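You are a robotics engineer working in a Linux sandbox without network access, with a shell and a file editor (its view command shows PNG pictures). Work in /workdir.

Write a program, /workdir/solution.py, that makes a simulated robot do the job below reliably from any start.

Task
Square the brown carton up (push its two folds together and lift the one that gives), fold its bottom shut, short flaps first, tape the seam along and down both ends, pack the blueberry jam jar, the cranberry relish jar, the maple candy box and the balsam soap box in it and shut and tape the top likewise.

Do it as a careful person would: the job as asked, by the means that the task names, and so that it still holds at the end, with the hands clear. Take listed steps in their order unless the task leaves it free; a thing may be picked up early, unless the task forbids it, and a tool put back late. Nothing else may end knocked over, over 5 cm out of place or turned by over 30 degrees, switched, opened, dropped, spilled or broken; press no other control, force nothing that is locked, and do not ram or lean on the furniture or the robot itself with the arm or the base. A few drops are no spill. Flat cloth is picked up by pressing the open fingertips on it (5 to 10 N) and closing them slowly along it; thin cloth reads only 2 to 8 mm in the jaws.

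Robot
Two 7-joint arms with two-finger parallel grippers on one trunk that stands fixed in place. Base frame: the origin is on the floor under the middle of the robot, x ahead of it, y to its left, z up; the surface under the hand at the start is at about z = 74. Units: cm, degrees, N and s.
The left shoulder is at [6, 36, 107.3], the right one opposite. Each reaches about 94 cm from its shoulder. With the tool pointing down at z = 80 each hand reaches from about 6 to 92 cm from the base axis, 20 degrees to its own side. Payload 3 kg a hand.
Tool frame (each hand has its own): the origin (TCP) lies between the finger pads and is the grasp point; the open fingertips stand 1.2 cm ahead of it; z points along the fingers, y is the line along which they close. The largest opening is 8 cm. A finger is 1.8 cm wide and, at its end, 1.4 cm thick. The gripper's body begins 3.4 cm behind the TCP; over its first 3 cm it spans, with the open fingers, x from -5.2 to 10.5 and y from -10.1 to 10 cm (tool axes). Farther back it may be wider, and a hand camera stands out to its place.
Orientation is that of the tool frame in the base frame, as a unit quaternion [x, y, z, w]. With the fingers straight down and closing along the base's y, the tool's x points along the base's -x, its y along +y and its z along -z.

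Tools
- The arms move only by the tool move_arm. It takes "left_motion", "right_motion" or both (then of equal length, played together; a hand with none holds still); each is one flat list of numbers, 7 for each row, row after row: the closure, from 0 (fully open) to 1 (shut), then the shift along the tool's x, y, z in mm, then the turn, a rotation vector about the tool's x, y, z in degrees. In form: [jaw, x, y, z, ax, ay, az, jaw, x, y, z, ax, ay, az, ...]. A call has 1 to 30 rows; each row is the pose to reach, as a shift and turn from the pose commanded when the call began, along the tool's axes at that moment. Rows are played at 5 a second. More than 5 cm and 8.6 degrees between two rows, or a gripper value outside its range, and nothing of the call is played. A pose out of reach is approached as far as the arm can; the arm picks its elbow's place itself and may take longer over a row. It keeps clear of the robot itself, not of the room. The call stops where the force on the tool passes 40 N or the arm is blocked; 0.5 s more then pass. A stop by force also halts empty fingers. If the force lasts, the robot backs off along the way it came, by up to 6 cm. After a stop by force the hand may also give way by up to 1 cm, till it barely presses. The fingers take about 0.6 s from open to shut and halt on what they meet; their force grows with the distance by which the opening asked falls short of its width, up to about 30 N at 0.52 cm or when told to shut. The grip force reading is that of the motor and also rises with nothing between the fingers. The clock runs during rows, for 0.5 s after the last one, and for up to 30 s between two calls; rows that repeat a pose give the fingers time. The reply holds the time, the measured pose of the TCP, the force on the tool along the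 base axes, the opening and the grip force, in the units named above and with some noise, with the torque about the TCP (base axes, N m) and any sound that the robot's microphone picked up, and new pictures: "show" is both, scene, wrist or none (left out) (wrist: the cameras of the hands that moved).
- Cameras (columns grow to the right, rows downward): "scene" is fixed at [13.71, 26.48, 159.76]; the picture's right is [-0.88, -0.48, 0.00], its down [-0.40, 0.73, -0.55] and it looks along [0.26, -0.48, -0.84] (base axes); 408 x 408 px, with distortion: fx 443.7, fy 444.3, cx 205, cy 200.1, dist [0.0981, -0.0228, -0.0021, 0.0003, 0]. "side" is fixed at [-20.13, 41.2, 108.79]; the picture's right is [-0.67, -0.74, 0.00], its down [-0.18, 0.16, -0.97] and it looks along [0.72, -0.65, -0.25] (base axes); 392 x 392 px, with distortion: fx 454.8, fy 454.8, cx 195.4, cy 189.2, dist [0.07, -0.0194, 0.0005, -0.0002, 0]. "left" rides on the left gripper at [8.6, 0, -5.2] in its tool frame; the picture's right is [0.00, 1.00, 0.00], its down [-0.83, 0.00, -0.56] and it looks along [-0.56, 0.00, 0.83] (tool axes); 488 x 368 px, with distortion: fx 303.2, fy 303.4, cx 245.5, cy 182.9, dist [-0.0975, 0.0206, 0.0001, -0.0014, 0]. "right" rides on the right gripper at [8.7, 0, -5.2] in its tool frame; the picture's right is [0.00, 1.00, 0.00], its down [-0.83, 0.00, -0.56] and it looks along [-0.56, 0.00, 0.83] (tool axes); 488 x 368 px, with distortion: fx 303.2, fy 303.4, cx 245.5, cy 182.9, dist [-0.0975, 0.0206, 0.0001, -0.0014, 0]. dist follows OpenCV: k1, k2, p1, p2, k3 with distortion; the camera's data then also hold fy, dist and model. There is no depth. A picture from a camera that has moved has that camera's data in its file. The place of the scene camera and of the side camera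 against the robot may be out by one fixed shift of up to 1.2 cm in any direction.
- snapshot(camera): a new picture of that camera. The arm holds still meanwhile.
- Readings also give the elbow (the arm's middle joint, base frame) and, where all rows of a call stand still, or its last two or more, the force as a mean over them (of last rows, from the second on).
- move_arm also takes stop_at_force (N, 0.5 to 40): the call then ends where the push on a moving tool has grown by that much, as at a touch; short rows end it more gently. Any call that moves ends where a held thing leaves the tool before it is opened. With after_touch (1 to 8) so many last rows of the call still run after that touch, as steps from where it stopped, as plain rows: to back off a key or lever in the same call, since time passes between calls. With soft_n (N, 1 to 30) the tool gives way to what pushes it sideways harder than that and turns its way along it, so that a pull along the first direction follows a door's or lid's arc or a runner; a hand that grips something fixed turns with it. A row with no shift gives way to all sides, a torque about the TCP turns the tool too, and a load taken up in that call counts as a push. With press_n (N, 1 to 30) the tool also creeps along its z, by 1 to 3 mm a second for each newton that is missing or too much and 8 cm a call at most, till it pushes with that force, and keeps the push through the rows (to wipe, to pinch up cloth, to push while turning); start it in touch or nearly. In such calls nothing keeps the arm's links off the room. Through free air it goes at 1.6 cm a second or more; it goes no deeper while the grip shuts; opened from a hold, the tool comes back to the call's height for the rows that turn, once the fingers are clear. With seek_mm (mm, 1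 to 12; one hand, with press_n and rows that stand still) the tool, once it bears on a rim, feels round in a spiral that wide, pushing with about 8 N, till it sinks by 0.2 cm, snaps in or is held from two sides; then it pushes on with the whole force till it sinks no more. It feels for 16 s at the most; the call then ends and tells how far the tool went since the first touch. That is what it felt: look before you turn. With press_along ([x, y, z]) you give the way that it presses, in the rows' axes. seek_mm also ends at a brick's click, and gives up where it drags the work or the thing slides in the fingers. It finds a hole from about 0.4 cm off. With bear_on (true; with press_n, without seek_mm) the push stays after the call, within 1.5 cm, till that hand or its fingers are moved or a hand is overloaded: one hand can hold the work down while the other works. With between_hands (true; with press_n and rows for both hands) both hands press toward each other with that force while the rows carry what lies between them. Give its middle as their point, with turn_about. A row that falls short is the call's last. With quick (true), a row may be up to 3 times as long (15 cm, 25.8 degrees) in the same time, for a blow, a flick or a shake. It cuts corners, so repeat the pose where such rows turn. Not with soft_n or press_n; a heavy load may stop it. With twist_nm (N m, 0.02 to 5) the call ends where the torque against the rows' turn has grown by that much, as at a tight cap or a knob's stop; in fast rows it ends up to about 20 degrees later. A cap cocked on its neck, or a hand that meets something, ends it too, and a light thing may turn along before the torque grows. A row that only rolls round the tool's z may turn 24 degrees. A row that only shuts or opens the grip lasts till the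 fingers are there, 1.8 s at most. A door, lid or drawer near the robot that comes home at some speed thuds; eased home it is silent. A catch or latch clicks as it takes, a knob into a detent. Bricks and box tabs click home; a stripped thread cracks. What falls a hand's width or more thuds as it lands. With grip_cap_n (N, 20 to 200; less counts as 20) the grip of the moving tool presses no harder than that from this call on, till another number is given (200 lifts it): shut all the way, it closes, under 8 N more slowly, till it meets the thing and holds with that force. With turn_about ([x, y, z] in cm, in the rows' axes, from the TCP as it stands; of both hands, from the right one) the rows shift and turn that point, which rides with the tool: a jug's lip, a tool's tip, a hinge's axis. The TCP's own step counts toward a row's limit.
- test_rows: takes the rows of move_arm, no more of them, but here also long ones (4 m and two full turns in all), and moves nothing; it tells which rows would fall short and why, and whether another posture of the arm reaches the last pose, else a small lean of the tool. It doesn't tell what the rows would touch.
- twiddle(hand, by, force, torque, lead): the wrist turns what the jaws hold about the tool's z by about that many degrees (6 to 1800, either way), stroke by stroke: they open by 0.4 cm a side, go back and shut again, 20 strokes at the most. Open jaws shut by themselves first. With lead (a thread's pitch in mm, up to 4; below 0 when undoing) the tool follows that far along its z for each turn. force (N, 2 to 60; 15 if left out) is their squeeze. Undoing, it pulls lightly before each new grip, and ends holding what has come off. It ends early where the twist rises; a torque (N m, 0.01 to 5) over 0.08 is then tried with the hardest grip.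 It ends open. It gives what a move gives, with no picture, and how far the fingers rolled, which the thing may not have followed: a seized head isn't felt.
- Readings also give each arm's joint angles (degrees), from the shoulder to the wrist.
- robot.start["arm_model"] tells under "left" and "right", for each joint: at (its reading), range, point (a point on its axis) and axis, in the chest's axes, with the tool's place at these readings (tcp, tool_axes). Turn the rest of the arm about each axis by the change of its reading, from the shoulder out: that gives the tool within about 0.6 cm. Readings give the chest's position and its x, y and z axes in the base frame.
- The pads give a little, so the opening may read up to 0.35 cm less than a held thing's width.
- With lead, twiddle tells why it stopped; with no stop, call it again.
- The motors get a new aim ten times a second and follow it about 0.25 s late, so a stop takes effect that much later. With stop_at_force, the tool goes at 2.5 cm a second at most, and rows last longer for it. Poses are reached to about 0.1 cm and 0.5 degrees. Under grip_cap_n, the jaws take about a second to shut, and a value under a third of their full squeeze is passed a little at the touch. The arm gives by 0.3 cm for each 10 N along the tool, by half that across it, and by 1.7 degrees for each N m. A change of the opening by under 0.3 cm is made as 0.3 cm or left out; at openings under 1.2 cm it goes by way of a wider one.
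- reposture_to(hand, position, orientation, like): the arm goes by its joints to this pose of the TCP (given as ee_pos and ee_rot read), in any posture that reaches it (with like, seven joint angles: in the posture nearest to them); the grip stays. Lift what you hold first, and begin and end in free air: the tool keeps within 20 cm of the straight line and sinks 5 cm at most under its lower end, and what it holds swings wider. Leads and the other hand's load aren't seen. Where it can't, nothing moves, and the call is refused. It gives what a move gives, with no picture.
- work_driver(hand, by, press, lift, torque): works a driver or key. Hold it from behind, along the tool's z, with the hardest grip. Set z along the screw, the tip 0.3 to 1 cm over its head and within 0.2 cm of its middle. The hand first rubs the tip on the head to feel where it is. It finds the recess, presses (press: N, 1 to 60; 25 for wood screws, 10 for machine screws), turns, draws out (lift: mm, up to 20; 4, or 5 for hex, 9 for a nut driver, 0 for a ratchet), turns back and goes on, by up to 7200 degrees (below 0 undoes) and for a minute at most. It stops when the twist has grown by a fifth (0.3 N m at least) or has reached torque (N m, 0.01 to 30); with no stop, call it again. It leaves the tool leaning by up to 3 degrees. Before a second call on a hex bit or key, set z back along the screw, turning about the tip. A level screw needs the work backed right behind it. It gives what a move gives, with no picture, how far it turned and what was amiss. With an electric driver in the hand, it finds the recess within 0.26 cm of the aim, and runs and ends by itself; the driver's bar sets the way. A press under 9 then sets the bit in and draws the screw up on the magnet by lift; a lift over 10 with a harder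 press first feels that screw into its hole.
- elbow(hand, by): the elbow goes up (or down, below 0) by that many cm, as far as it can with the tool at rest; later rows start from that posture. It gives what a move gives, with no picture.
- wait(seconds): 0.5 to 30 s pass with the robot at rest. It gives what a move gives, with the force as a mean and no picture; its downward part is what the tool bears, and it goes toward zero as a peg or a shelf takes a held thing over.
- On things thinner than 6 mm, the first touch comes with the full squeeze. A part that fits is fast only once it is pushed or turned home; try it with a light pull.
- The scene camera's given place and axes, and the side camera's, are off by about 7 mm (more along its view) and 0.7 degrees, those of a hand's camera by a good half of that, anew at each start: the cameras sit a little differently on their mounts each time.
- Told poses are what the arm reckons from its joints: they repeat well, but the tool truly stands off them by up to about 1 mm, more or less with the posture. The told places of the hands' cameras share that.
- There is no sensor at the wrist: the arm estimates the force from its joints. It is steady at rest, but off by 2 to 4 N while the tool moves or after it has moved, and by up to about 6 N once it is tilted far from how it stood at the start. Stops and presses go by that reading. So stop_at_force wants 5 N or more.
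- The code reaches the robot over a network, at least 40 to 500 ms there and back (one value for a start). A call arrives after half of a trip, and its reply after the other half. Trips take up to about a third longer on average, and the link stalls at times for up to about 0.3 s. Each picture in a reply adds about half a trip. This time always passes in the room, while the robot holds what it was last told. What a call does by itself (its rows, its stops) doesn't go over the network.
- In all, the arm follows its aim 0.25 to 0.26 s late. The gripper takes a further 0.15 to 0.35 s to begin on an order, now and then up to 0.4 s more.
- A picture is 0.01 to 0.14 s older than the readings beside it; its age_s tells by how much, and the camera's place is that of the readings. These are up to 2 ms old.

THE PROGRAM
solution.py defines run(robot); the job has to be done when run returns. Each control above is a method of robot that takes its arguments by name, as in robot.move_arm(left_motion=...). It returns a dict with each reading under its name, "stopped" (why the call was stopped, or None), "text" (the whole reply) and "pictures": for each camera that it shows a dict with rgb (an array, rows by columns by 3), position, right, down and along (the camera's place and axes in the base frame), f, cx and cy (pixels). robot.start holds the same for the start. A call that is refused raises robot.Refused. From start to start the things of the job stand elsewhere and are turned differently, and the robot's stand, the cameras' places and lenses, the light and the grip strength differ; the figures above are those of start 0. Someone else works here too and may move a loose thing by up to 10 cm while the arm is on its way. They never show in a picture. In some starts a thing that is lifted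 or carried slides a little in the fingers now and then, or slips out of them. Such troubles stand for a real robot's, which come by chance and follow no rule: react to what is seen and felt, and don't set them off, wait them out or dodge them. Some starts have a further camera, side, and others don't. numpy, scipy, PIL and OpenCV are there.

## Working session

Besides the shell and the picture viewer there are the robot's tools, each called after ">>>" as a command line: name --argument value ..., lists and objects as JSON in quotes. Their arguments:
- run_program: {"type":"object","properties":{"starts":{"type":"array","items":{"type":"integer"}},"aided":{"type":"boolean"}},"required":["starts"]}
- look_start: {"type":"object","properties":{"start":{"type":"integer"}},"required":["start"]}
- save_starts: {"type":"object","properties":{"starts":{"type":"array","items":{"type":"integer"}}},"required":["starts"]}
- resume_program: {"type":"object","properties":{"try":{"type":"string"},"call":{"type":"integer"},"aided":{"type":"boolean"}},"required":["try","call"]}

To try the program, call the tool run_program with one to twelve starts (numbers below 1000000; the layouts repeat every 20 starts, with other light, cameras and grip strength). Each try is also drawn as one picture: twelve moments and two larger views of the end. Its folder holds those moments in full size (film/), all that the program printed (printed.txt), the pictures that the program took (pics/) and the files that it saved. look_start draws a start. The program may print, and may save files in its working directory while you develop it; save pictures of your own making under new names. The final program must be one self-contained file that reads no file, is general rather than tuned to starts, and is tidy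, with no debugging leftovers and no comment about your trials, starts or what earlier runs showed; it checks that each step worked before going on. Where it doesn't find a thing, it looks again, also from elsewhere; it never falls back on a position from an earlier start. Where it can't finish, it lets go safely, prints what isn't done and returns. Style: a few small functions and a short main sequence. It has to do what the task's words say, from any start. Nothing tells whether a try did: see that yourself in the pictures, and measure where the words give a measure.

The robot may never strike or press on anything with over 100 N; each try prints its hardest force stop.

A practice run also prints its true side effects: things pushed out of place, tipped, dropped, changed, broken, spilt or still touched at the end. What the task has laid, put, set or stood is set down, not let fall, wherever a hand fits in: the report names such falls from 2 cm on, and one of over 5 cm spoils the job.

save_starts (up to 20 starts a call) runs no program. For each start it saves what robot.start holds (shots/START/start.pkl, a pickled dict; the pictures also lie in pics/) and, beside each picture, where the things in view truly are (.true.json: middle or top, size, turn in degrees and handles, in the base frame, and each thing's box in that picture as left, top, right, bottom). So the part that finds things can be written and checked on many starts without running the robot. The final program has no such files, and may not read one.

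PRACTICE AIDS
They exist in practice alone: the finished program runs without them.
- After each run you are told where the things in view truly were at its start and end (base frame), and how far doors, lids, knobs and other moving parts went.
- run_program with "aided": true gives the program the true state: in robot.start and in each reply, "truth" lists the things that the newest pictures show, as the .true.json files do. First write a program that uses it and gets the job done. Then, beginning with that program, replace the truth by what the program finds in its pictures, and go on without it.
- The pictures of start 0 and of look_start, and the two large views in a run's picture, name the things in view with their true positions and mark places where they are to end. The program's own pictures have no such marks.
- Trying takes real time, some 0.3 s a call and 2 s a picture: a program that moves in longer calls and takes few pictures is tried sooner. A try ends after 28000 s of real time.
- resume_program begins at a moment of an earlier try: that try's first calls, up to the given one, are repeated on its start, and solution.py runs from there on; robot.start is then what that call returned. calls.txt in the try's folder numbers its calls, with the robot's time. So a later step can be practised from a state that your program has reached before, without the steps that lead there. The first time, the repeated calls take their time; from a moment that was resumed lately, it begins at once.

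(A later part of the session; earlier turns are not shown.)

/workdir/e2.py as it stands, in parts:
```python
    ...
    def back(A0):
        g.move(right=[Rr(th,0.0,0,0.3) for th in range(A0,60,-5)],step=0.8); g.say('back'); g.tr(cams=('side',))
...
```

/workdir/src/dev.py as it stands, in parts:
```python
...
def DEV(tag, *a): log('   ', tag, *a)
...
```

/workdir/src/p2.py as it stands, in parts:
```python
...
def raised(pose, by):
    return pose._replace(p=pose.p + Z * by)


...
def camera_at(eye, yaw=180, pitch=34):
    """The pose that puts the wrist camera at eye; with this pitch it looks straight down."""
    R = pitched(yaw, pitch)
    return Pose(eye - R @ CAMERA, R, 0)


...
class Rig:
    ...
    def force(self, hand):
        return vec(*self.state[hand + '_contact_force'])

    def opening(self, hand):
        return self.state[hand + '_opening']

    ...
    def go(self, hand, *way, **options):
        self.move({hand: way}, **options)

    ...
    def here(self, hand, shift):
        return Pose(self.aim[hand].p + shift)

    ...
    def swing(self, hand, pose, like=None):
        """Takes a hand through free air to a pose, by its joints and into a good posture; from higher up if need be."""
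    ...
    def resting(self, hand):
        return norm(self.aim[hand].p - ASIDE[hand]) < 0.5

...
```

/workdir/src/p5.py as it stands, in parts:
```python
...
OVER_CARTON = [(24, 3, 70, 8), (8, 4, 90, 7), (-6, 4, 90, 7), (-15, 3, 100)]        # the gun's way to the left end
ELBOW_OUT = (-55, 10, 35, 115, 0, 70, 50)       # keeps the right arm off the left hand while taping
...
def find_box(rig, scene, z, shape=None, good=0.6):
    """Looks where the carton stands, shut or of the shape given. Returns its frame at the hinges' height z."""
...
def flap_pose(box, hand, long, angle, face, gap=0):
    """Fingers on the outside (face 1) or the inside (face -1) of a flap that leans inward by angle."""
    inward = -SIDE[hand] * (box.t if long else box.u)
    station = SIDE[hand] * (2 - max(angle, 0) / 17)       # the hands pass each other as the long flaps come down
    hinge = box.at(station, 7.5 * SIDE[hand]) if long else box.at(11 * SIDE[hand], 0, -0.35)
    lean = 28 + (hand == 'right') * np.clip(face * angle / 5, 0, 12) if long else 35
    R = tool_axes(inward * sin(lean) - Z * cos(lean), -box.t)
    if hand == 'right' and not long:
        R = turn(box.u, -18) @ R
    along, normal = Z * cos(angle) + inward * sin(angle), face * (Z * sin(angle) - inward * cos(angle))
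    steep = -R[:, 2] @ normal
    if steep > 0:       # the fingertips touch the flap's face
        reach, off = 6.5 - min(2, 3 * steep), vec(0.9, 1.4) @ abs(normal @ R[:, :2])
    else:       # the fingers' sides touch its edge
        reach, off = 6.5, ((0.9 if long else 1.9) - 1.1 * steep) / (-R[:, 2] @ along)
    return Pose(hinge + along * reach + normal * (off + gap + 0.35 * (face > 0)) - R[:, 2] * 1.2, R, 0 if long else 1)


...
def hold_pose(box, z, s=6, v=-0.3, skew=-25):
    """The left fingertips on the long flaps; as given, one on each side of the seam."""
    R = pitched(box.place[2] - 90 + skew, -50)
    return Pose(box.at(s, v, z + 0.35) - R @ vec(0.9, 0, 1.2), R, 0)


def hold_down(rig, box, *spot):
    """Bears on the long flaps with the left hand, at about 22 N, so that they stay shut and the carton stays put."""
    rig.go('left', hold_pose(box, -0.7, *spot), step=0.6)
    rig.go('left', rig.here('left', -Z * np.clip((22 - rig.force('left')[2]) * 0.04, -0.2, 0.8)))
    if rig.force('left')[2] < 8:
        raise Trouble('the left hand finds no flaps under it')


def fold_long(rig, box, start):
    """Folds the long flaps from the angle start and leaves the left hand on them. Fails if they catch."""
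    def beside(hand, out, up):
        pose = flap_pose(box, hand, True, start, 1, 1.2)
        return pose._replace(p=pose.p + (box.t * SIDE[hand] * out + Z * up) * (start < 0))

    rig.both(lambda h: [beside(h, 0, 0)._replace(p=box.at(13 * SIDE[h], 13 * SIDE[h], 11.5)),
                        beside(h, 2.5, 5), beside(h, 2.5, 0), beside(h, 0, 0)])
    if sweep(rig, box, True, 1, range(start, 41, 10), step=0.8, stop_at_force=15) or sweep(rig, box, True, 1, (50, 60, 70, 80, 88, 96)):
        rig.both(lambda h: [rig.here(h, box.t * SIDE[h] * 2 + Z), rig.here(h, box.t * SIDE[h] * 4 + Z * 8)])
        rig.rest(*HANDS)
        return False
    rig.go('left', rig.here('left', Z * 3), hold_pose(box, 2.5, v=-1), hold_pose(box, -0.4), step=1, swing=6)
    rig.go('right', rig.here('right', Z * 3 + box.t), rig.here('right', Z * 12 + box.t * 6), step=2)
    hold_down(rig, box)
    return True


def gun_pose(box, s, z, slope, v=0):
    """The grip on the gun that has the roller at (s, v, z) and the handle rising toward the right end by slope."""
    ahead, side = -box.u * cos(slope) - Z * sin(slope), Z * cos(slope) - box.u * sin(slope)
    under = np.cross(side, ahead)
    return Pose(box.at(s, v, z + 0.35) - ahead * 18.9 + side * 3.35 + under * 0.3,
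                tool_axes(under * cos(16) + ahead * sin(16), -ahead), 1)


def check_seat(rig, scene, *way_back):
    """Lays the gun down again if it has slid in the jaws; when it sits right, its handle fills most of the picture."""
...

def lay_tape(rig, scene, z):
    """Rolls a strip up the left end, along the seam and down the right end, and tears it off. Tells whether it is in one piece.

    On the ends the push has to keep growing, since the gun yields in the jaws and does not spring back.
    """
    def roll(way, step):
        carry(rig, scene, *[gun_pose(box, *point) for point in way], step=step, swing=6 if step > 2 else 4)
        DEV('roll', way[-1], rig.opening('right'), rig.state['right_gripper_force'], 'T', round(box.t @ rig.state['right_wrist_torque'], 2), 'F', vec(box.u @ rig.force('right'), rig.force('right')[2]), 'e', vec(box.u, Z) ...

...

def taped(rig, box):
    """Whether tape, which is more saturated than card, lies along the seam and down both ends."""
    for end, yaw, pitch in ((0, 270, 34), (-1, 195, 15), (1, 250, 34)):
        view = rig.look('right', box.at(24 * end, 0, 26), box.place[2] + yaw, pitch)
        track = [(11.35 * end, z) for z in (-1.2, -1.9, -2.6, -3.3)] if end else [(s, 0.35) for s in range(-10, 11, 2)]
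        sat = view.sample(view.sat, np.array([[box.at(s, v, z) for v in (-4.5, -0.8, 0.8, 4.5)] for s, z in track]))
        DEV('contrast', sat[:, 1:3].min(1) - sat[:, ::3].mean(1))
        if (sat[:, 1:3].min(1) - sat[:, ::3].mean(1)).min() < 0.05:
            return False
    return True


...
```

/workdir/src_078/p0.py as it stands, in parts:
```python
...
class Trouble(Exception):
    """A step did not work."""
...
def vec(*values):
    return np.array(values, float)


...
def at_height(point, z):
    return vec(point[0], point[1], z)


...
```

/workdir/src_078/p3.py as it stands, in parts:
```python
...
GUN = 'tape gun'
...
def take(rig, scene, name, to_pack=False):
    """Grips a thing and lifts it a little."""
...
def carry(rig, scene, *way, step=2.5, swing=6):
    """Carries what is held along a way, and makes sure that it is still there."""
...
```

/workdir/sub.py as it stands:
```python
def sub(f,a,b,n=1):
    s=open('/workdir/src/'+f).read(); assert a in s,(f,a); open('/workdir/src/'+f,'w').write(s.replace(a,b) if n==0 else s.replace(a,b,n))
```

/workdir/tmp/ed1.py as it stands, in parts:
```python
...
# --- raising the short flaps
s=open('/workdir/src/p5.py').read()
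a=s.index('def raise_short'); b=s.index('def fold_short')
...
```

```bash
cd /workdir; grep -v "lim " runs/086_start304/log.txt | sed 's/ o[78]\.[0-9] \[[^]]*\]//g' | cut -c1-150
```

```text
#0 begin t=1107 | l [ 39.7 -28.9  87.3] F[-5.  1. 14.] | r [ 46.7 -21.7  86.9] F[ -5. -12.  14.]
#2 None t=1109 | l [ 39.8 -28.9  87.1] F[-1. -1.  9.] | r [ 47.2 -21.8  87. ] F[-9. -3.  1.]
#3 None t=1110 | l [ 39.8 -28.9  87. ] F[-0. -2.  7.] | r [ 48.1 -22.   87.6] F[-2. -1. -1.]
#4 None t=1111 | l [ 39.8 -28.9  87. ] F[-0. -2.  7.] | r [ 48.8 -22.3  88.1] F[-2. -1.  1.]
#5 None t=1112 | l [ 39.8 -28.9  87. ] F[-0. -2.  8.] | r [ 49.6 -22.5  88.6] F[-2. -1.  0.]
#7 None t=1114 | l [ 39.8 -28.9  87. ] F[-0. -2.  7.] | r [ 49.9 -22.7  89.4] F[-1. -1.  0.]
#8 None t=1115 | l [ 39.8 -28.9  87. ] F[-0. -2.  8.] | r [ 50.3 -22.8  90.4] F[-1. -1. -1.]
#9 None t=1116 | l [ 39.8 -28.9  87. ] F[-0. -2.  8.] | r [ 50.6 -23.   91.3] F[ 0. -2. -1.]
#10 None t=1118 | l [ 39.8 -28.9  87. ] F[-0. -3.  8.] | r [ 51.1 -23.1  92.2] F[-1. -1.  0.]
#11 None t=1119 | l [ 39.8 -28.9  87. ] F[-0. -2.  8.] | r [ 51.4 -23.2  93.1] F[-1. -2. -0.]
#12 None t=1120 | l [ 39.8 -28.9  87. ] F[-0. -2.  8.] | r [ 51.8 -23.3  94. ] F[-2. -1.  0.]
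#13 None t=1121 | l [ 39.8 -28.9  87. ] F[-0. -2.  8.] | r [ 52.1 -23.5  94.9] F[-0. -2. -0.]
#14 None t=1122 | l [ 39.8 -28.9  87. ] F[-0. -2.  8.] | r [ 52.5 -23.6  95.8] F[-2. -2.  0.]
#15 None t=1123 | l [ 39.8 -28.9  87. ] F[-0. -3.  8.] | r [ 53.  -23.7  96.6] F[-1. -3.  0.]
#16 None t=1124 | l [ 39.8 -28.9  87. ] F[-0. -3.  7.] | r [ 53.3 -23.9  97.5] F[-2. -1. -1.]
#17 back t=1128 | l [ 39.6 -28.9  87. ] F[-3. -2.  7.] | r [ 47.3 -21.7  86.9] F[10. -7.  8.]
#18 None t=1129 | l [ 39.5 -28.9  87. ] F[-5. -1. 10.] | r [ 47.1 -21.7  87.1] F[ 6. -4. -6.]
#19 None t=1130 | l [ 39.6 -29.   87.3] F[-4. -2. 14.] | r [ 47.2 -21.8  87.6] F[  4.  -2. -15.]
#20 None t=1132 | l [ 39.8 -28.9  87. ] F[-0. -2. 10.] | r [ 47.5 -21.8  88.9] F[-1. -2. -1.]
#21 None t=1133 | l [ 39.8 -29.   87. ] F[-0. -2. 10.] | r [ 47.7 -21.8  89.6] F[-0. -2.  0.]
#23 None t=1134 | l [ 39.8 -29.   87. ] F[-0. -2. 10.] | r [ 48.1 -22.   90.5] F[-1.  0. -1.]
#24 None t=1136 | l [ 39.8 -29.   87. ] F[-0. -2. 10.] | r [ 48.6 -22.1  91.2] F[-1. -1.  0.]
#25 None t=1137 | l [ 39.8 -29.   87. ] F[-0. -2. 10.] | r [ 48.9 -22.3  92. ] F[-2. -2. -0.]
#26 None t=1138 | l [ 39.8 -29.   87. ] F[-0. -2. 10.] | r [ 49.4 -22.5  92.9] F[-3. -3.  1.]
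#27 None t=1139 | l [ 39.8 -29.   87. ] F[-0. -2. 10.] | r [ 49.8 -22.6  93.7] F[-1. -2.  1.]
#28 None t=1140 | l [ 39.8 -29.   87. ] F[-0. -2. 11.] | r [ 50.2 -22.8  94.5] F[ 0. -2. -1.]
#29 None t=1141 | l [ 39.8 -29.   87. ] F[-0. -2. 10.] | r [ 50.7 -22.9  95.3] F[-3. -1.  1.]
#30 None t=1142 | l [ 39.8 -29.   87. ] F[-0. -2. 10.] | r [ 51.1 -23.1  96.2] F[-2. -2.  0.]
#31 None t=1144 | l [ 39.8 -29.   87. ] F[-0. -2. 10.] | r [ 51.5 -23.2  97. ] F[-0. -2.  0.]
#32 None t=1145 | l [ 39.8 -29.   87. ] F[-0. -2. 10.] | r [ 51.9 -23.4  97.8] F[-1. -1. -1.]
#33 None t=1146 | l [ 39.8 -29.   87. ] F[-0. -2. 10.] | r [ 52.4 -23.5  98.6] F[-2. -2.  0.]
#34 back t=1150 | l [ 39.5 -28.9  87. ] F[-4. -2. 10.] | r [ 47.1 -21.7  86.9] F[ 5. -5.  9.]
#35 None t=1152 | l [ 39.8 -29.   87. ] F[ 1. -3.  9.] | r [ 52.3 -23.5  98.7] F[-1. -2. -1.]
```

```bash
cd /workdir
python3 - <<'E'
from sub import sub
sub('p5.py',"np.clip(face * angle / 5, 0, 12)","np.clip(face * angle / 5, 0, 18)")
sub('p5.py',"rig.here('right', Z * 3 + box.t), rig.here('right', Z * 12 + box.t * 6), step=2)","rig.here('right', Z * 2 + box.t * 3), rig.here('right', Z * 12 + box.t * 6), step=1.5)")
s=open('src/p5.py').read()
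a=s.index('def lay_tape'); b=s.index('def taped')
s=s[:a]+'''def roll(rig, scene, box, way, step, push=0):
    """Takes the gun's roller through these points, each moved toward the right end by push."""
    carry(rig, scene, *[gun_pose(box, s + push, *rest) for s, *rest in way], step=step, swing=6 if step > 2 else 4)
    DEV('roll', way[-1], push, rig.opening('right'), rig.state['right_gripper_force'], 'T', round(box.t @ rig.state['right_wrist_torque'], 2), 'F', vec(box.u @ rig.force('right'), rig.force('right')[2]))


def tape_up(rig, scene, box):
    """Pushes the roller on the left end till the tape is heard to take, and rolls it up onto the flaps.

    The push keeps growing on the way, since the gun yields in the jaws and does not spring back.
    """
    roll(rig, scene, box, [(-14.5, -1, 108), (-13.4, -4.2, 117)], 1.5)
    for push, slope in ((0, 117), (0.3, 117), (0.6, 118), (0.8, 121), (0.9, 125)):
        roll(rig, scene, box, [(-11.85, -4.2, slope)] * 3, 0.4, push)
        if 'rip' in rig.heard:
            break
    roll(rig, scene, box, [(-11.4, -3, 116), (-11, -1.9, 107), (-10.6, -0.8, 96)], 0.6, push)
    roll(rig, scene, box, [(-10.45, 0, 85), (-10.3, 0.6, 76), (-10.2, 1.1, 70), (-10.1, 1.5, 70),
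                           (-9.8, 1.5, 70), (-9.5, 0.55, 70), (-8.9, 0.5, 72)], 0.45, push)


def tape_down(rig, scene, box):
    """Rolls the tape along the seam and round the edge of the right end."""
    roll(rig, scene, box, [(-5, 0.4, 66), (10.6, 0.4, 66)], 0.8)
    roll(rig, scene, box, [(11.4, 0.9, 68), (12.3, 0.9, 68), (12.9, 0.4, 68), (12.9, -0.3, 66),
                           (11.5, -0.8, 62), (11.4, -0.8, 32)], 0.75)
    roll(rig, scene, box, [(10.6, -0.6, 28), (10, -0.4, 25), (10, -2, 25)], 0.5)


def lay_tape(rig, scene, z):
    """Lays a strip up the left end, along the seam and down the right end. Tells whether it stayed in one piece."""
    if rig.resting('left') and not fold_long(rig, find_box(rig, scene, z, good=0.4), 0):
        raise Trouble('the long flaps do not fold shut')
    box = find_box(rig, scene, z, good=0.4)
    rig.swing('right', camera_at(at_height(scene.places[GUN], 112), 90), ELBOW_OUT)
    take(rig, scene, GUN)
    carry(rig, scene, raised(scene.grasp, 10))
    check_seat(rig, scene)
    roll(rig, scene, box, OVER_CARTON, 2.5)
    check_seat(rig, scene, *[gun_pose(box, *point) for point in OVER_CARTON[::-1]])
    rig.heard = ''
    tape_up(rig, scene, box)
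    rig.go('left', hold_pose(box, 2), hold_pose(box, 2, 2, -5.8, -12), step=1.5)
    hold_down(rig, box, 2, -5.8, -12)
    tape_down(rig, scene, box)
    whole = 'snap' not in rig.heard
    roll(rig, scene, box, [(10, -4.5, 25)], 0.5)
    roll(rig, scene, box, [(15, -4.5, 25), (20, -4, 35)], 0.8)        # tears the strip off
    roll(rig, scene, box, OVER_CARTON[:1], 2.5)
    rig.go('left', rig.here('left', Z * 5), rig.here('left', Z * 13 - box.u * 12), step=2)
    return whole


'''+s[b:]
open('src/p5.py','w').write(s)
E
grep -n "\broll\b" src/p[0-46-7].py; ./mkd.sh; sed -n 1,215p src/p3.py
```

```text
src/p3.py:293:RIM = Shape(disc(5.35, 79.5, 12.45, 2.7)[2:9], 'not table', 'table')        # of the roll, hub up
src/p3.py:295:                        for side in (-1, 1) for a in range(30, 151, 15)]), 'warm', 'not warm')      # of the roll on edge
src/p3.py:299:    """The place of the fallen gun's handle, heading for the roll."""
src/p3.py:316:    """Takes the gun that stands on edge by its roll, carries it to its old place and tips it over, away from the carton."""
src/p3.py:331:    """If the fallen gun lies too near the carton for a grip, presses on its roll and draws it away. Tells whether it did."""
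src/p3.py:332:    roll = Frame(place, 78.5).at(12, 0)
src/p3.py:334:    shifts = CELLS[~cramped & (ndimage.distance_transform_edt(scene.free) > 5)] - at_height(roll, TABLE)
src/p3.py:337:        rig.swing('right', Pose(roll + Z * 30, pitched(scene.carton[2] + 20, -8)))
src/p3.py:338:        rig.attempt({'right': [Pose(roll, jaw=0.9)]}, step=1, stop_at_force=8)
src/p6.py:11:def clamp_pose(box, hand, roll, tilt, z, gap):
src/p6.py:13:    inward, camera = -SIDE[hand] * box.u, turn(box.u, -roll) @ -Z
src/p6.py:44:    follow([(roll, 6 - roll / 15, 91, -0.6) for roll in range(10, 181, 10)], swing=6)

# ---------------------------------------------------------------- the things on the table

# discs (x, y, radius) cover a thing's footprint; width is where it is gripped.
Thing = namedtuple('Thing', 'shape discs top length width hand')
GUN = 'tape gun'
THINGS = {
    GUN: Thing(Shape(np.r_[disc(3.6, 79.7, 3.65, 0.9), oblong(13, 2.2, 78, -8.8, -1.8)], 'red', 'not red'),
               vec((3.65, 0.9, 5.4), (13, -4, 2.6), (-14, -1.8, 1.6), (-10, -1.8, 1.6), (-5, -1.8, 1.6)), 79.8, 30.7, 2.2, 'right'),
    'maple candy box': Thing(Shape(oblong(9, 5, 77), 'warm', 'table'), vec((-2.2, 0, 3), (2.2, 0, 3)), 77, 9, 5, 'left'),
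    'balsam soap box': Thing(Shape(oblong(7.5, 4.8, 77), 'green', 'table'), vec((-1.5, 0, 2.9), (1.5, 0, 2.9)), 77, 7.5, 4.8, 'left'),
    'cranberry relish jar': Thing(Shape(disc(2.7, 79.6), 'red', 'table'), vec((0, 0, 2.7)), 79.6, 5.2, 5.2, 'left'),
    'blueberry jam jar': Thing(Shape(disc(2.7, 79.6), 'warm', 'table'), vec((0, 0, 2.7)), 79.6, 5.2, 5.2, 'left'),
}
SHEET = Shape(oblong(37.2, 26.3, 74.9), 'warm', 'table')
ANYWHERE = vec(52, -15, 0, 0), vec(30, 58, 180, 0)
NEARBY = vec(13, 13, 180, 0)
# The table's plane in cells of 1 cm.
CELLS = np.stack(np.meshgrid(np.arange(10., 95), np.arange(-90., 55), [TABLE], indexing='ij'), -1)[:, :, 0]


def cells_under(place, first, last, half_width):
    frame = Frame(place, TABLE)
    s, v = ((CELLS - frame.at(0, 0)) @ axis for axis in (frame.u, frame.t))
    return (s > first) & (s < last) & (abs(v) < half_width)


def cells_near(name, place, margin):
    discs = THINGS[name].discs
    gaps = np.linalg.norm((CELLS[:, :, None] - placed(discs, place)[0])[..., :2], axis=-1) - discs[:, 2]
    return gaps.min(-1) < margin


def room(cells, name, places):
    """How far a thing at each of these places stays from the marked cells."""
    discs = THINGS[name].discs
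    index = np.moveaxis(placed(discs, places) - CELLS[0, 0], -1, 0)[:2]
    return (ndimage.map_coordinates(ndimage.distance_transform_edt(~cells), index, order=1) - discs[:, 2]).min(1)


def survey(rig, hands=HANDS):
    """Pictures of the whole table."""
    views = []
    for x, pitch in ((44, 34), (54, 14)):
        rig.attempt({h: [camera_at(vec(x, {'left': 10, 'right': -44}[h], 120), 180, pitch)] for h in hands}, step=4.5)
        views += [rig.view(h) for h in hands]
    return views


def find_sheet(views, guess, spread):
    """The flat carton's place, with the slots of its upper layer toward its left end, or None."""
    place, score = fit(views, SHEET, guess, spread)
    grid = np.array([(s, v, 74.8) for v in (-11, -9, -7, 7, 9, 11) for s in np.arange(-5, -2, 0.1)])
    dark = []
    for flip in (0, 180):
        light = [v.sample(v.light, placed(grid, place + vec(0, 0, flip, 0))).reshape(6, -1) for v in views]
        dark.append(np.median(np.vstack([1 - (a.min(1) + 0.01) / (np.median(a, 1) + 0.01) for a in light]), 1).max())
    place[2] = wrap(place[2] + 180 * np.argmax(dark) + 90) - 90
    return place if score > 0.4 else None


class Scene:
    """What is known of the table and the things on it."""

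    def __init__(self):
        self.places = {}            # of the gun and the goods
        self.carton = self.work = None      # the carton's place, and where it is folded and taped
        self.edge = self.free = None        # the table's near edge and its bare cells
        self.held = self.grasp = None       # what is carried, and the pose in which it was gripped
        self.gun_home = None        # where the gun belongs, while it is elsewhere

    def others(self, name):
        return {other: place for other, place in self.places.items() if other != name}

    def taken(self, name):
        return [point for other, place in self.others(name).items() for point in placed(THINGS[other].discs, place)[0]]

    def search(self, rig, name, views=()):
        """Finds a thing anywhere on the table, from new viewpoints where these views do not show it."""
        hand = THINGS[name].hand
        for eye in (None, vec(46, 20, 118), vec(62, 4, 118), vec(38, 0, 118), vec(60, 26, 118)):
            if eye is not None:
                eye = eye if hand == 'left' else vec(eye[0], -eye[1] - 36, eye[2])
                views = [rig.look(hand, eye, azimuth(hand, eye) + 120)]
            if views:
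                place, score = fit(views, THINGS[name].shape, *ANYWHERE, self.taken(name), slack=1.2)
                if score > 0.6:
                    self.places[name] = place
                    return
        raise Trouble(f'the {name} is not in sight')

    def inspect(self, rig, name, bearing=100):
        """Looks straight down at a thing, following it if it has been moved. Returns the view."""
        thing, from_aside = THINGS[name], False
        for _ in range(6):
            guess = self.places[name]
            eye = Frame(guess, 105).at(-8 * from_aside, -3 * from_aside)
            view = rig.look(thing.hand, eye, azimuth(thing.hand, eye) + bearing)
            place, score = fit([view], thing.shape, guess, NEARBY, self.taken(name))
            if score < 0.6:
                from_aside = name == GUN and not from_aside     # glare can bleach its hub
                if not from_aside:
                    self.search(rig, name)
                continue
            self.places[name] = place
            if norm((place - guess)[:2]) < 3:
                return view
        raise Trouble(f'the {name} is not to be made out')

    def calibrate(self, rig, name):
        """Finds how far a wrist camera is out sideways, by seeing one thing from two directions."""
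        hand = THINGS[name].hand
        for _ in range(3):
            seen = [(self.inspect(rig, name, bearing).axes[:2, :2], self.places[name][:2]) for bearing in (140, 60)]
            error = np.linalg.solve(seen[0][0] - seen[1][0], seen[0][1] - seen[1][1])
            if norm(error) < 1.3:
                rig.offset[hand][:2] -= error
                self.places[name][:2] -= seen[1][0] @ error
                return
        raise Trouble(f'the {hand} camera sees the {name} in two places')


def look_round(rig, scene):
    """Finds the things, maps the table and chooses the work place."""
    rig.rest(*HANDS)
    views = survey(rig)
    scene.carton = find_sheet(views, *ANYWHERE)
    if scene.carton is None:
        views += [rig.look(h, vec(50, -18 * SIDE[h] - 10, 126), 150) for h in HANDS]
        scene.carton = find_sheet(views, *ANYWHERE)
    if scene.carton is None:
        raise Trouble('the flat carton is not in sight')
    for name in THINGS:
        scene.search(rig, name, views)
    bare = np.max([v.sample(v.masks['bare'], CELLS) for v in views], 0) > 0.5
    bare |= cells_under(scene.carton, -19, 19, 13.5) & (bare.sum(1) > 25)[:, None]
    scene.edge = CELLS[np.flatnonzero(bare[:45].sum(1) < 30).max(initial=0), 0, 0] + 0.5
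    for name, place in scene.places.items():
        bare |= cells_near(name, place, 2.5)
    scene.free = ndimage.binary_closing(bare, iterations=2) & (CELLS[..., 0] > scene.edge)
    scene.calibrate(rig, GUN)
    scene.calibrate(rig, min(scene.others(GUN), key=lambda name: norm(scene.places[name][:2] - (45, 15))))
    scene.work = work_place(scene.edge)


def work_place(edge):
    """Where both arms reach the standing carton well, clear of the table's edge and of each other."""
    return vec(42.3, -25, -111, 0) + max(0, edge - 36.8) * vec(1, -1, -1.4, 0)


def work_zone(place):
    """The room that the carton's flaps need, the hands at its ends, and the wrist that takes the gun up beside it."""
    return cells_under(place, -19, 19, 15) | cells_under(place, 0, 27, 4) | cells_under(vec(42, place[1], -90), 0, 22, 21)


# ---------------------------------------------------------------- taking and setting down

def grasps(name, place, to_pack):
    """Ways to grip a thing. Goods for packing are held so that the hand need not go deep into the carton."""
    thing = THINGS[name]
    if name == GUN:
        return [Pose(Frame(place, 76.7).at(-4.5, -1.8), pitched(place[2] + 180, -15), 0.4)]
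    if 'jar' in name:
        return [Pose(at_height(place, 79.8), pitched(azimuth('left', place) + a, 18), 0) for a in (80, 50, 110, 20, 140)]
    yaws = sorted((place[2], place[2] + 180), key=lambda yaw: abs(wrap(yaw - azimuth('left', place) - 125)))
    back, pitch = (thing.length / 2 - 0.7, 35) if to_pack else (0, 0)
    return [Pose(at_height(place, 76.9) - heading(yaw) * back, pitched(yaw, pitch), 1 - (thing.width + 1.7) / 8) for yaw in yaws]


def clearance(scene, name, grasp):
    """How far the hand's low parts stay from the other things, counted up to 0.5 cm; less if the wrist leans off the table."""
    finger = 4 * (1 - grasp.jaw) + 0.7
    parts = [(0, -finger, 1.2, 1), (0, finger, 1.2, 1), (-4.4, 0, -3.4, 1.6), (-1.5, -7.5, -3.7, 2.5), (-1.5, 7.5, -3.7, 2.5)]
    wrist = at_height(grasp.p - grasp.R[:, 2] * 20, TABLE)
    behind = ~scene.free & (CELLS[..., 0] > scene.edge + 30)
    gaps = [-1 if behind[np.linalg.norm(CELLS - wrist, axis=-1) < 1].any() else 0.5]
    for other, place in scene.others(name).items():
        for *local, radius in parts:
            point = grasp.p + grasp.R @ local
            if point[2] < THINGS[other].top + 0.8:
                discs = THINGS[other].discs
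                gaps.append(min(np.linalg.norm((placed(discs, place)[0] - point)[:, :2], axis=1) - discs[:, 2]) - radius)
    return min(gaps)


def holds(rig, name):
    return abs(rig.opening(THINGS[name].hand) - THINGS[name].width) < 0.55


def take(rig, scene, name, to_pack=False):
    """Grips a thing and lifts it a little."""
    thing, hand = THINGS[name], THINGS[name].hand
    failures = 0
    for _ in range(6):
        scene.inspect(rig, name)
        options = sorted(grasps(name, scene.places[name], to_pack), key=lambda g: -round(clearance(scene, name, g), 1))
        grasp = options[failures % len(options)]
        if rig.attempt({hand: [raised(grasp, 14), raised(grasp, 7)]}):
            failures += 1
        elif match([rig.view(hand)], thing.shape, scene.places[name])[0] > 0.25:
            if rig.attempt({hand: [grasp]}, step=1, stop_at_force=14):
                failures += 1
            else:
                rig.jaws([hand], 1, 200 if name == GUN else 20)
                if holds(rig, name) and not rig.attempt({hand: [Pose(grasp.p + Z * 2)]}, step=1) and holds(rig, name):
                    scene.held, scene.grasp = name, grasp
                    if name == GUN and scene.gun_home is None:
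                        scene.gun_home = scene.places[GUN]
                    return
                rig.attempt({hand: [Pose(grasp.p)]}, step=1, stop_at_force=8)
                rig.jaws([hand], grasp.jaw)
        rig.attempt({hand: [rig.here(hand, Z * 9)]})
    raise Trouble(f'the {name} could not be gripped')
```

```bash
cd /workdir; sed -i 's/\broll(rig, scene, box/guide(rig, scene, box/' src/p5.py; python3 - <<'E'
from sub import sub
sub('p5.py',"\n                           (-9.8, 1.5, 70)","\n                            (-9.8, 1.5, 70)")
sub('p5.py',"\n                           (11.5, -0.8, 62)","\n                            (11.5, -0.8, 62)")
E
./mkd.sh; sed -n 215,401p src/p3.py
```

```text
def carry(rig, scene, *way, step=2.5, swing=6):
    """Carries what is held along a way, and makes sure that it is still there."""
    name, hand = scene.held, THINGS[scene.held].hand
    problem = rig.attempt({hand: [pose._replace(jaw=1) for pose in way]}, step, swing)
    if problem:
        rig.wait(1)
    if not holds(rig, name):
        scene.held = None
        rig.jaws([hand], scene.grasp.jaw)
        rig.rest(hand)
        raise Slip(name, fallen=True)
    if problem:
        raise Trouble(problem)


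def lower(rig, scene, pose):
    """Lowers what is held to a pose, or till it bears on something. Returns how far over the pose it ends."""
    hand = THINGS[scene.held].hand
    rig.attempt({hand: [pose._replace(jaw=1)]}, step=0.4, stop_at_force=14)
    return rig.aim[hand].p[2] - pose.p[2]


def release(rig, scene, pose):
    hand = THINGS[scene.held].hand
    rig.jaws([hand], pose.jaw)
    scene.held = None
    rig.go(hand, rig.here(hand, Z * 4), Pose(at_height(pose.p, 97)), step=2.5)


def lay_down(rig, scene, place, height):
    """Carries what is held at some height to a place on the table and sets it down there."""
    name, grasp, old = scene.held, scene.grasp, scene.places[scene.held]
    spin = turn(Z, place[2] - old[2])
    goal = Pose(at_height(place, 0) + spin @ (grasp.p - at_height(old, 0)), spin @ grasp.R, grasp.jaw)
    carry(rig, scene, raised(goal, height), raised(goal, 3))
    lower(rig, scene, goal)
    release(rig, scene, goal)
    scene.places[name] = place
    if place is scene.gun_home:
        scene.gun_home = None


def take_back(rig, scene, *way_back):
    """Lays what sits badly in the jaws where it was taken from, so that it can be gripped anew."""
    name = scene.held
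    carry(rig, scene, *way_back)
    lay_down(rig, scene, scene.places[name], 10)
    raise Slip(name, fallen=False)


def spare_place(scene, name, zone, wish):
    """A place for a thing out of the zone: the one wished for, or else the nearest roomy one on the table."""
    if room(zone, name, wish)[0] > 0:
        return wish
    places = np.c_[CELLS[..., :2].reshape(-1, 2), np.tile(wish[2:], (CELLS[..., 0].size, 1))]
    reach = np.hypot(places[:, 0] - 6, places[:, 1] + 36 * SIDE[THINGS[name].hand])
    to_border = room(~scene.free, name, places)
    to_others = np.min([room(cells_near(*other, 0), name, places) for other in scene.others(name).items()], 0, initial=99)
    good = (reach > 40) & (reach < 72) & (to_border > 1.5) & (to_others > 2.5) & (room(zone, name, places) > 1)
    cost = np.hypot(*(places - wish)[:, :2].T) + 8 * np.maximum(0, 5.5 - to_others) + 4 * np.maximum(0, 5 - to_border)
    if not good.any():
        raise Trouble(f'there is no room to put the {name} aside')
    return places[good][cost[good].argmin()]


def put_aside(rig, scene, name, zone):
    if room(zone, name, scene.places[name])[0] <= 0:
        rig.rest('left' if name == GUN else 'right')
        take(rig, scene, name)
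        carry(rig, scene, raised(scene.grasp, 7.5))
        lay_down(rig, scene, spare_place(scene, name, zone, scene.places[name]), 7.5)


# ---------------------------------------------------------------- after a slip

# The gun's parts in the frame of its handle.
HANDLE = Shape(oblong(12.5, 2.8, 77.5), 'red', 'not red')
RIM = Shape(disc(5.35, 79.5, 12.45, 2.7)[2:9], 'not table', 'table')        # of the roll, hub up
TREAD = Shape(np.array([(12.5 + 5.35 * cos(a), 2.5 * side, 79.4 + 5.35 * sin(a), 0, side)
                        for side in (-1, 1) for a in range(30, 151, 15)]), 'warm', 'not warm')      # of the roll on edge


def find_handle(rig):
    """The place of the fallen gun's handle, heading for the roll."""
    for eye in (vec(40, -62, 124), vec(32, -72, 120), vec(54, -44, 126), vec(52, -8, 126), vec(36, -34, 128), vec(36, -4, 126)):
        place, score = fit([from_above(rig, eye)], HANDLE, vec(*eye[:2], 0, 0), vec(28, 28, 90, 0), slack=1.7, coarse=1.3)
        if score > 0.55:
            ahead = azimuth('right', place) + 150
            view = rig.look('right', at_height(place, 118), ahead + wrap(place[2] + 90 - ahead, 180))
            place, score = fit([view], HANDLE, place, vec(6, 6, 25, 0), slack=1.7, coarse=1.3)
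            if score > 0.7:
                beyond = np.array([(x, y, 78) for x in range(7, 17) for y in range(-2, 3)])
                hub, tape, plate = view.masks['red'], view.masks['warm'] * (view.sat > 0.62), view.light * (1 - view.sat)
                body = np.max([hub, tape, plate], 0)
                place[2] += 180 * view.sample(body, placed(beyond, [place, place + vec(0, 0, 180, 0)])).sum(1).argmax()
                return place
    raise Trouble(f'the {GUN} is not in sight')


def tip_gun(rig, place, old):
    """Takes the gun that stands on edge by its roll, carries it to its old place and tips it over, away from the carton."""
    spin = wrap(old[2] - place[2], 180)
    ahead = azimuth('right', place) + 200 - spin / 2
    yaw = ahead + wrap(place[2] - ahead, 180)
    grasp = Pose(Frame(place, 82.6).at(12.5, 0), pitched(yaw), 0)
    goal = Pose(Frame(old, 82.6).at(3.6, 0), turn(heading(old[2]), 45) @ pitched(yaw + spin))
    rig.swing('right', raised(grasp, 26))
    rig.go('right', grasp, step=1, stop_at_force=14)
    rig.jaws(['right'], 1)
    rig.attempt({'right': [Pose(grasp.p + Z * 1.5), Pose(goal.p + Z * 1.5, pitched(yaw + spin)), goal]}, step=1, swing=4)
    rig.jaws(['right'], 0)
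    rig.go('right', rig.here('right', rig.aim['right'].R[:, 2] * -7), step=0.6)


def draw_clear(rig, scene, place):
    """If the fallen gun lies too near the carton for a grip, presses on its roll and draws it away. Tells whether it did."""
    roll = Frame(place, 78.5).at(12, 0)
    cramped = cells_under(scene.carton + np.r_[heading(place[2]) * 16, 0], -23, 23, 19) | cells_under(scene.carton, -21, 21, 17)
    shifts = CELLS[~cramped & (ndimage.distance_transform_edt(scene.free) > 5)] - at_height(roll, TABLE)
    shift = min(shifts, key=norm)
    if norm(shift) > 2.5:
        rig.swing('right', Pose(roll + Z * 30, pitched(scene.carton[2] + 20, -8)))
        rig.attempt({'right': [Pose(roll, jaw=0.9)]}, step=1, stop_at_force=8)
        if rig.aim['right'].p[2] < 87.5:
            down = Z * np.clip((rig.force('right')[2] - 14) * 0.03, -0.5, 0.5)
            rig.attempt({'right': [rig.here('right', down), rig.here('right', down + shift)]}, step=1)
        rig.go('right', rig.here('right', Z * 4))
    return norm(shift) > 2.5


def hang_gun(rig, place, hub_up, skew):
    """Lifts the fallen gun by the end of its handle till it hangs, its hub away from the camera. Tells whether it does."""
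    u = heading(place[2])
    grasp = Pose(at_height(place, 76.4) - u * (3.8 + 0.6 * hub_up), pitched(place[2] + 180 * hub_up + skew, 10), 0.3)
    rig.swing('right', raised(grasp, 30))
    rig.go('right', grasp, step=1, stop_at_force=14)
    rig.jaws(['right'], 1, 20)
    if holds(rig, GUN):
        rig.attempt({'right': [Pose(grasp.p + u * out + Z * up) for out, up in ((2, 16), (7, 27), (10, 50))]}, step=2.5)
        rig.wait(1)
    return holds(rig, GUN)


def lay_from_hanging(rig, place):
    """Swings the hanging gun past plumb and lays it down."""
    u, yaw, end = heading(place[2]), place[2] + 180, Frame(place, 76.6).at(-13, -1.8)
    rig.swing('right', Pose(at_height(end + u * 12, 126), pitched(yaw)))
    rig.go('right', Pose(end + u * 12 + Z * 33, pitched(yaw, 30)), Pose(R=pitched(yaw, -15)), swing=5)
    rig.go('right', *[Pose(end + u * 18 * (1 - cos(a)) + Z * 29.5 * sin(a), pitched(yaw, -a / 5))
                      for a in (70, 55, 30, 10, 0)], step=1.2)


def right_gun(rig, scene):
    """Lays the fallen gun, hub up, about where it was taken from."""
    old = scene.places[GUN]
    for skew in (0, 0, 0, 12, -12, 0, 0):
        with suppress(Trouble):
            place = find_handle(rig)
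            hub_up = match([rig.seen], RIM, place, 1.5)[0] > 0.5
            on_edge, score = fit([rig.seen], TREAD, place, vec(1.5, 1.5, 8, 0), slack=1.4, coarse=1.3)
            DEV('gun', place, hub_up, score)
            if score > 0.8:
                tip_gun(rig, on_edge, old)
            elif hub_up and norm(Frame(place, 0).at(8.8, 3.8) - at_height(old, 0)) < 8 and abs(wrap(place[2] - old[2])) < 30:
                return
            elif not draw_clear(rig, scene, place) and hang_gun(rig, place, hub_up, skew):
                lay_from_hanging(rig, old)
        if holds(rig, GUN):
            rig.attempt({'right': [Pose(at_height(rig.aim['right'].p, 76.6))]}, step=1, stop_at_force=9)
        rig.attempt({'right': [Pose(jaw=0.3)] * 6})
        rig.rest('right')
    raise Trouble(f'the {GUN} cannot be taken up again')


def again(step, rig, scene, *arguments):
    """Does a step that carries something, and begins it anew where the thing slips out."""
    for _ in range(5):
        try:
            return step(rig, scene, *arguments)
        except Slip as slip:
            print(f'{slip}; it is taken up again')
            rig.rest(*HANDS)
            if slip.name == GUN and slip.fallen:
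                right_gun(rig, scene)
                rig.rest('right')
    return step(rig, scene, *arguments)
```

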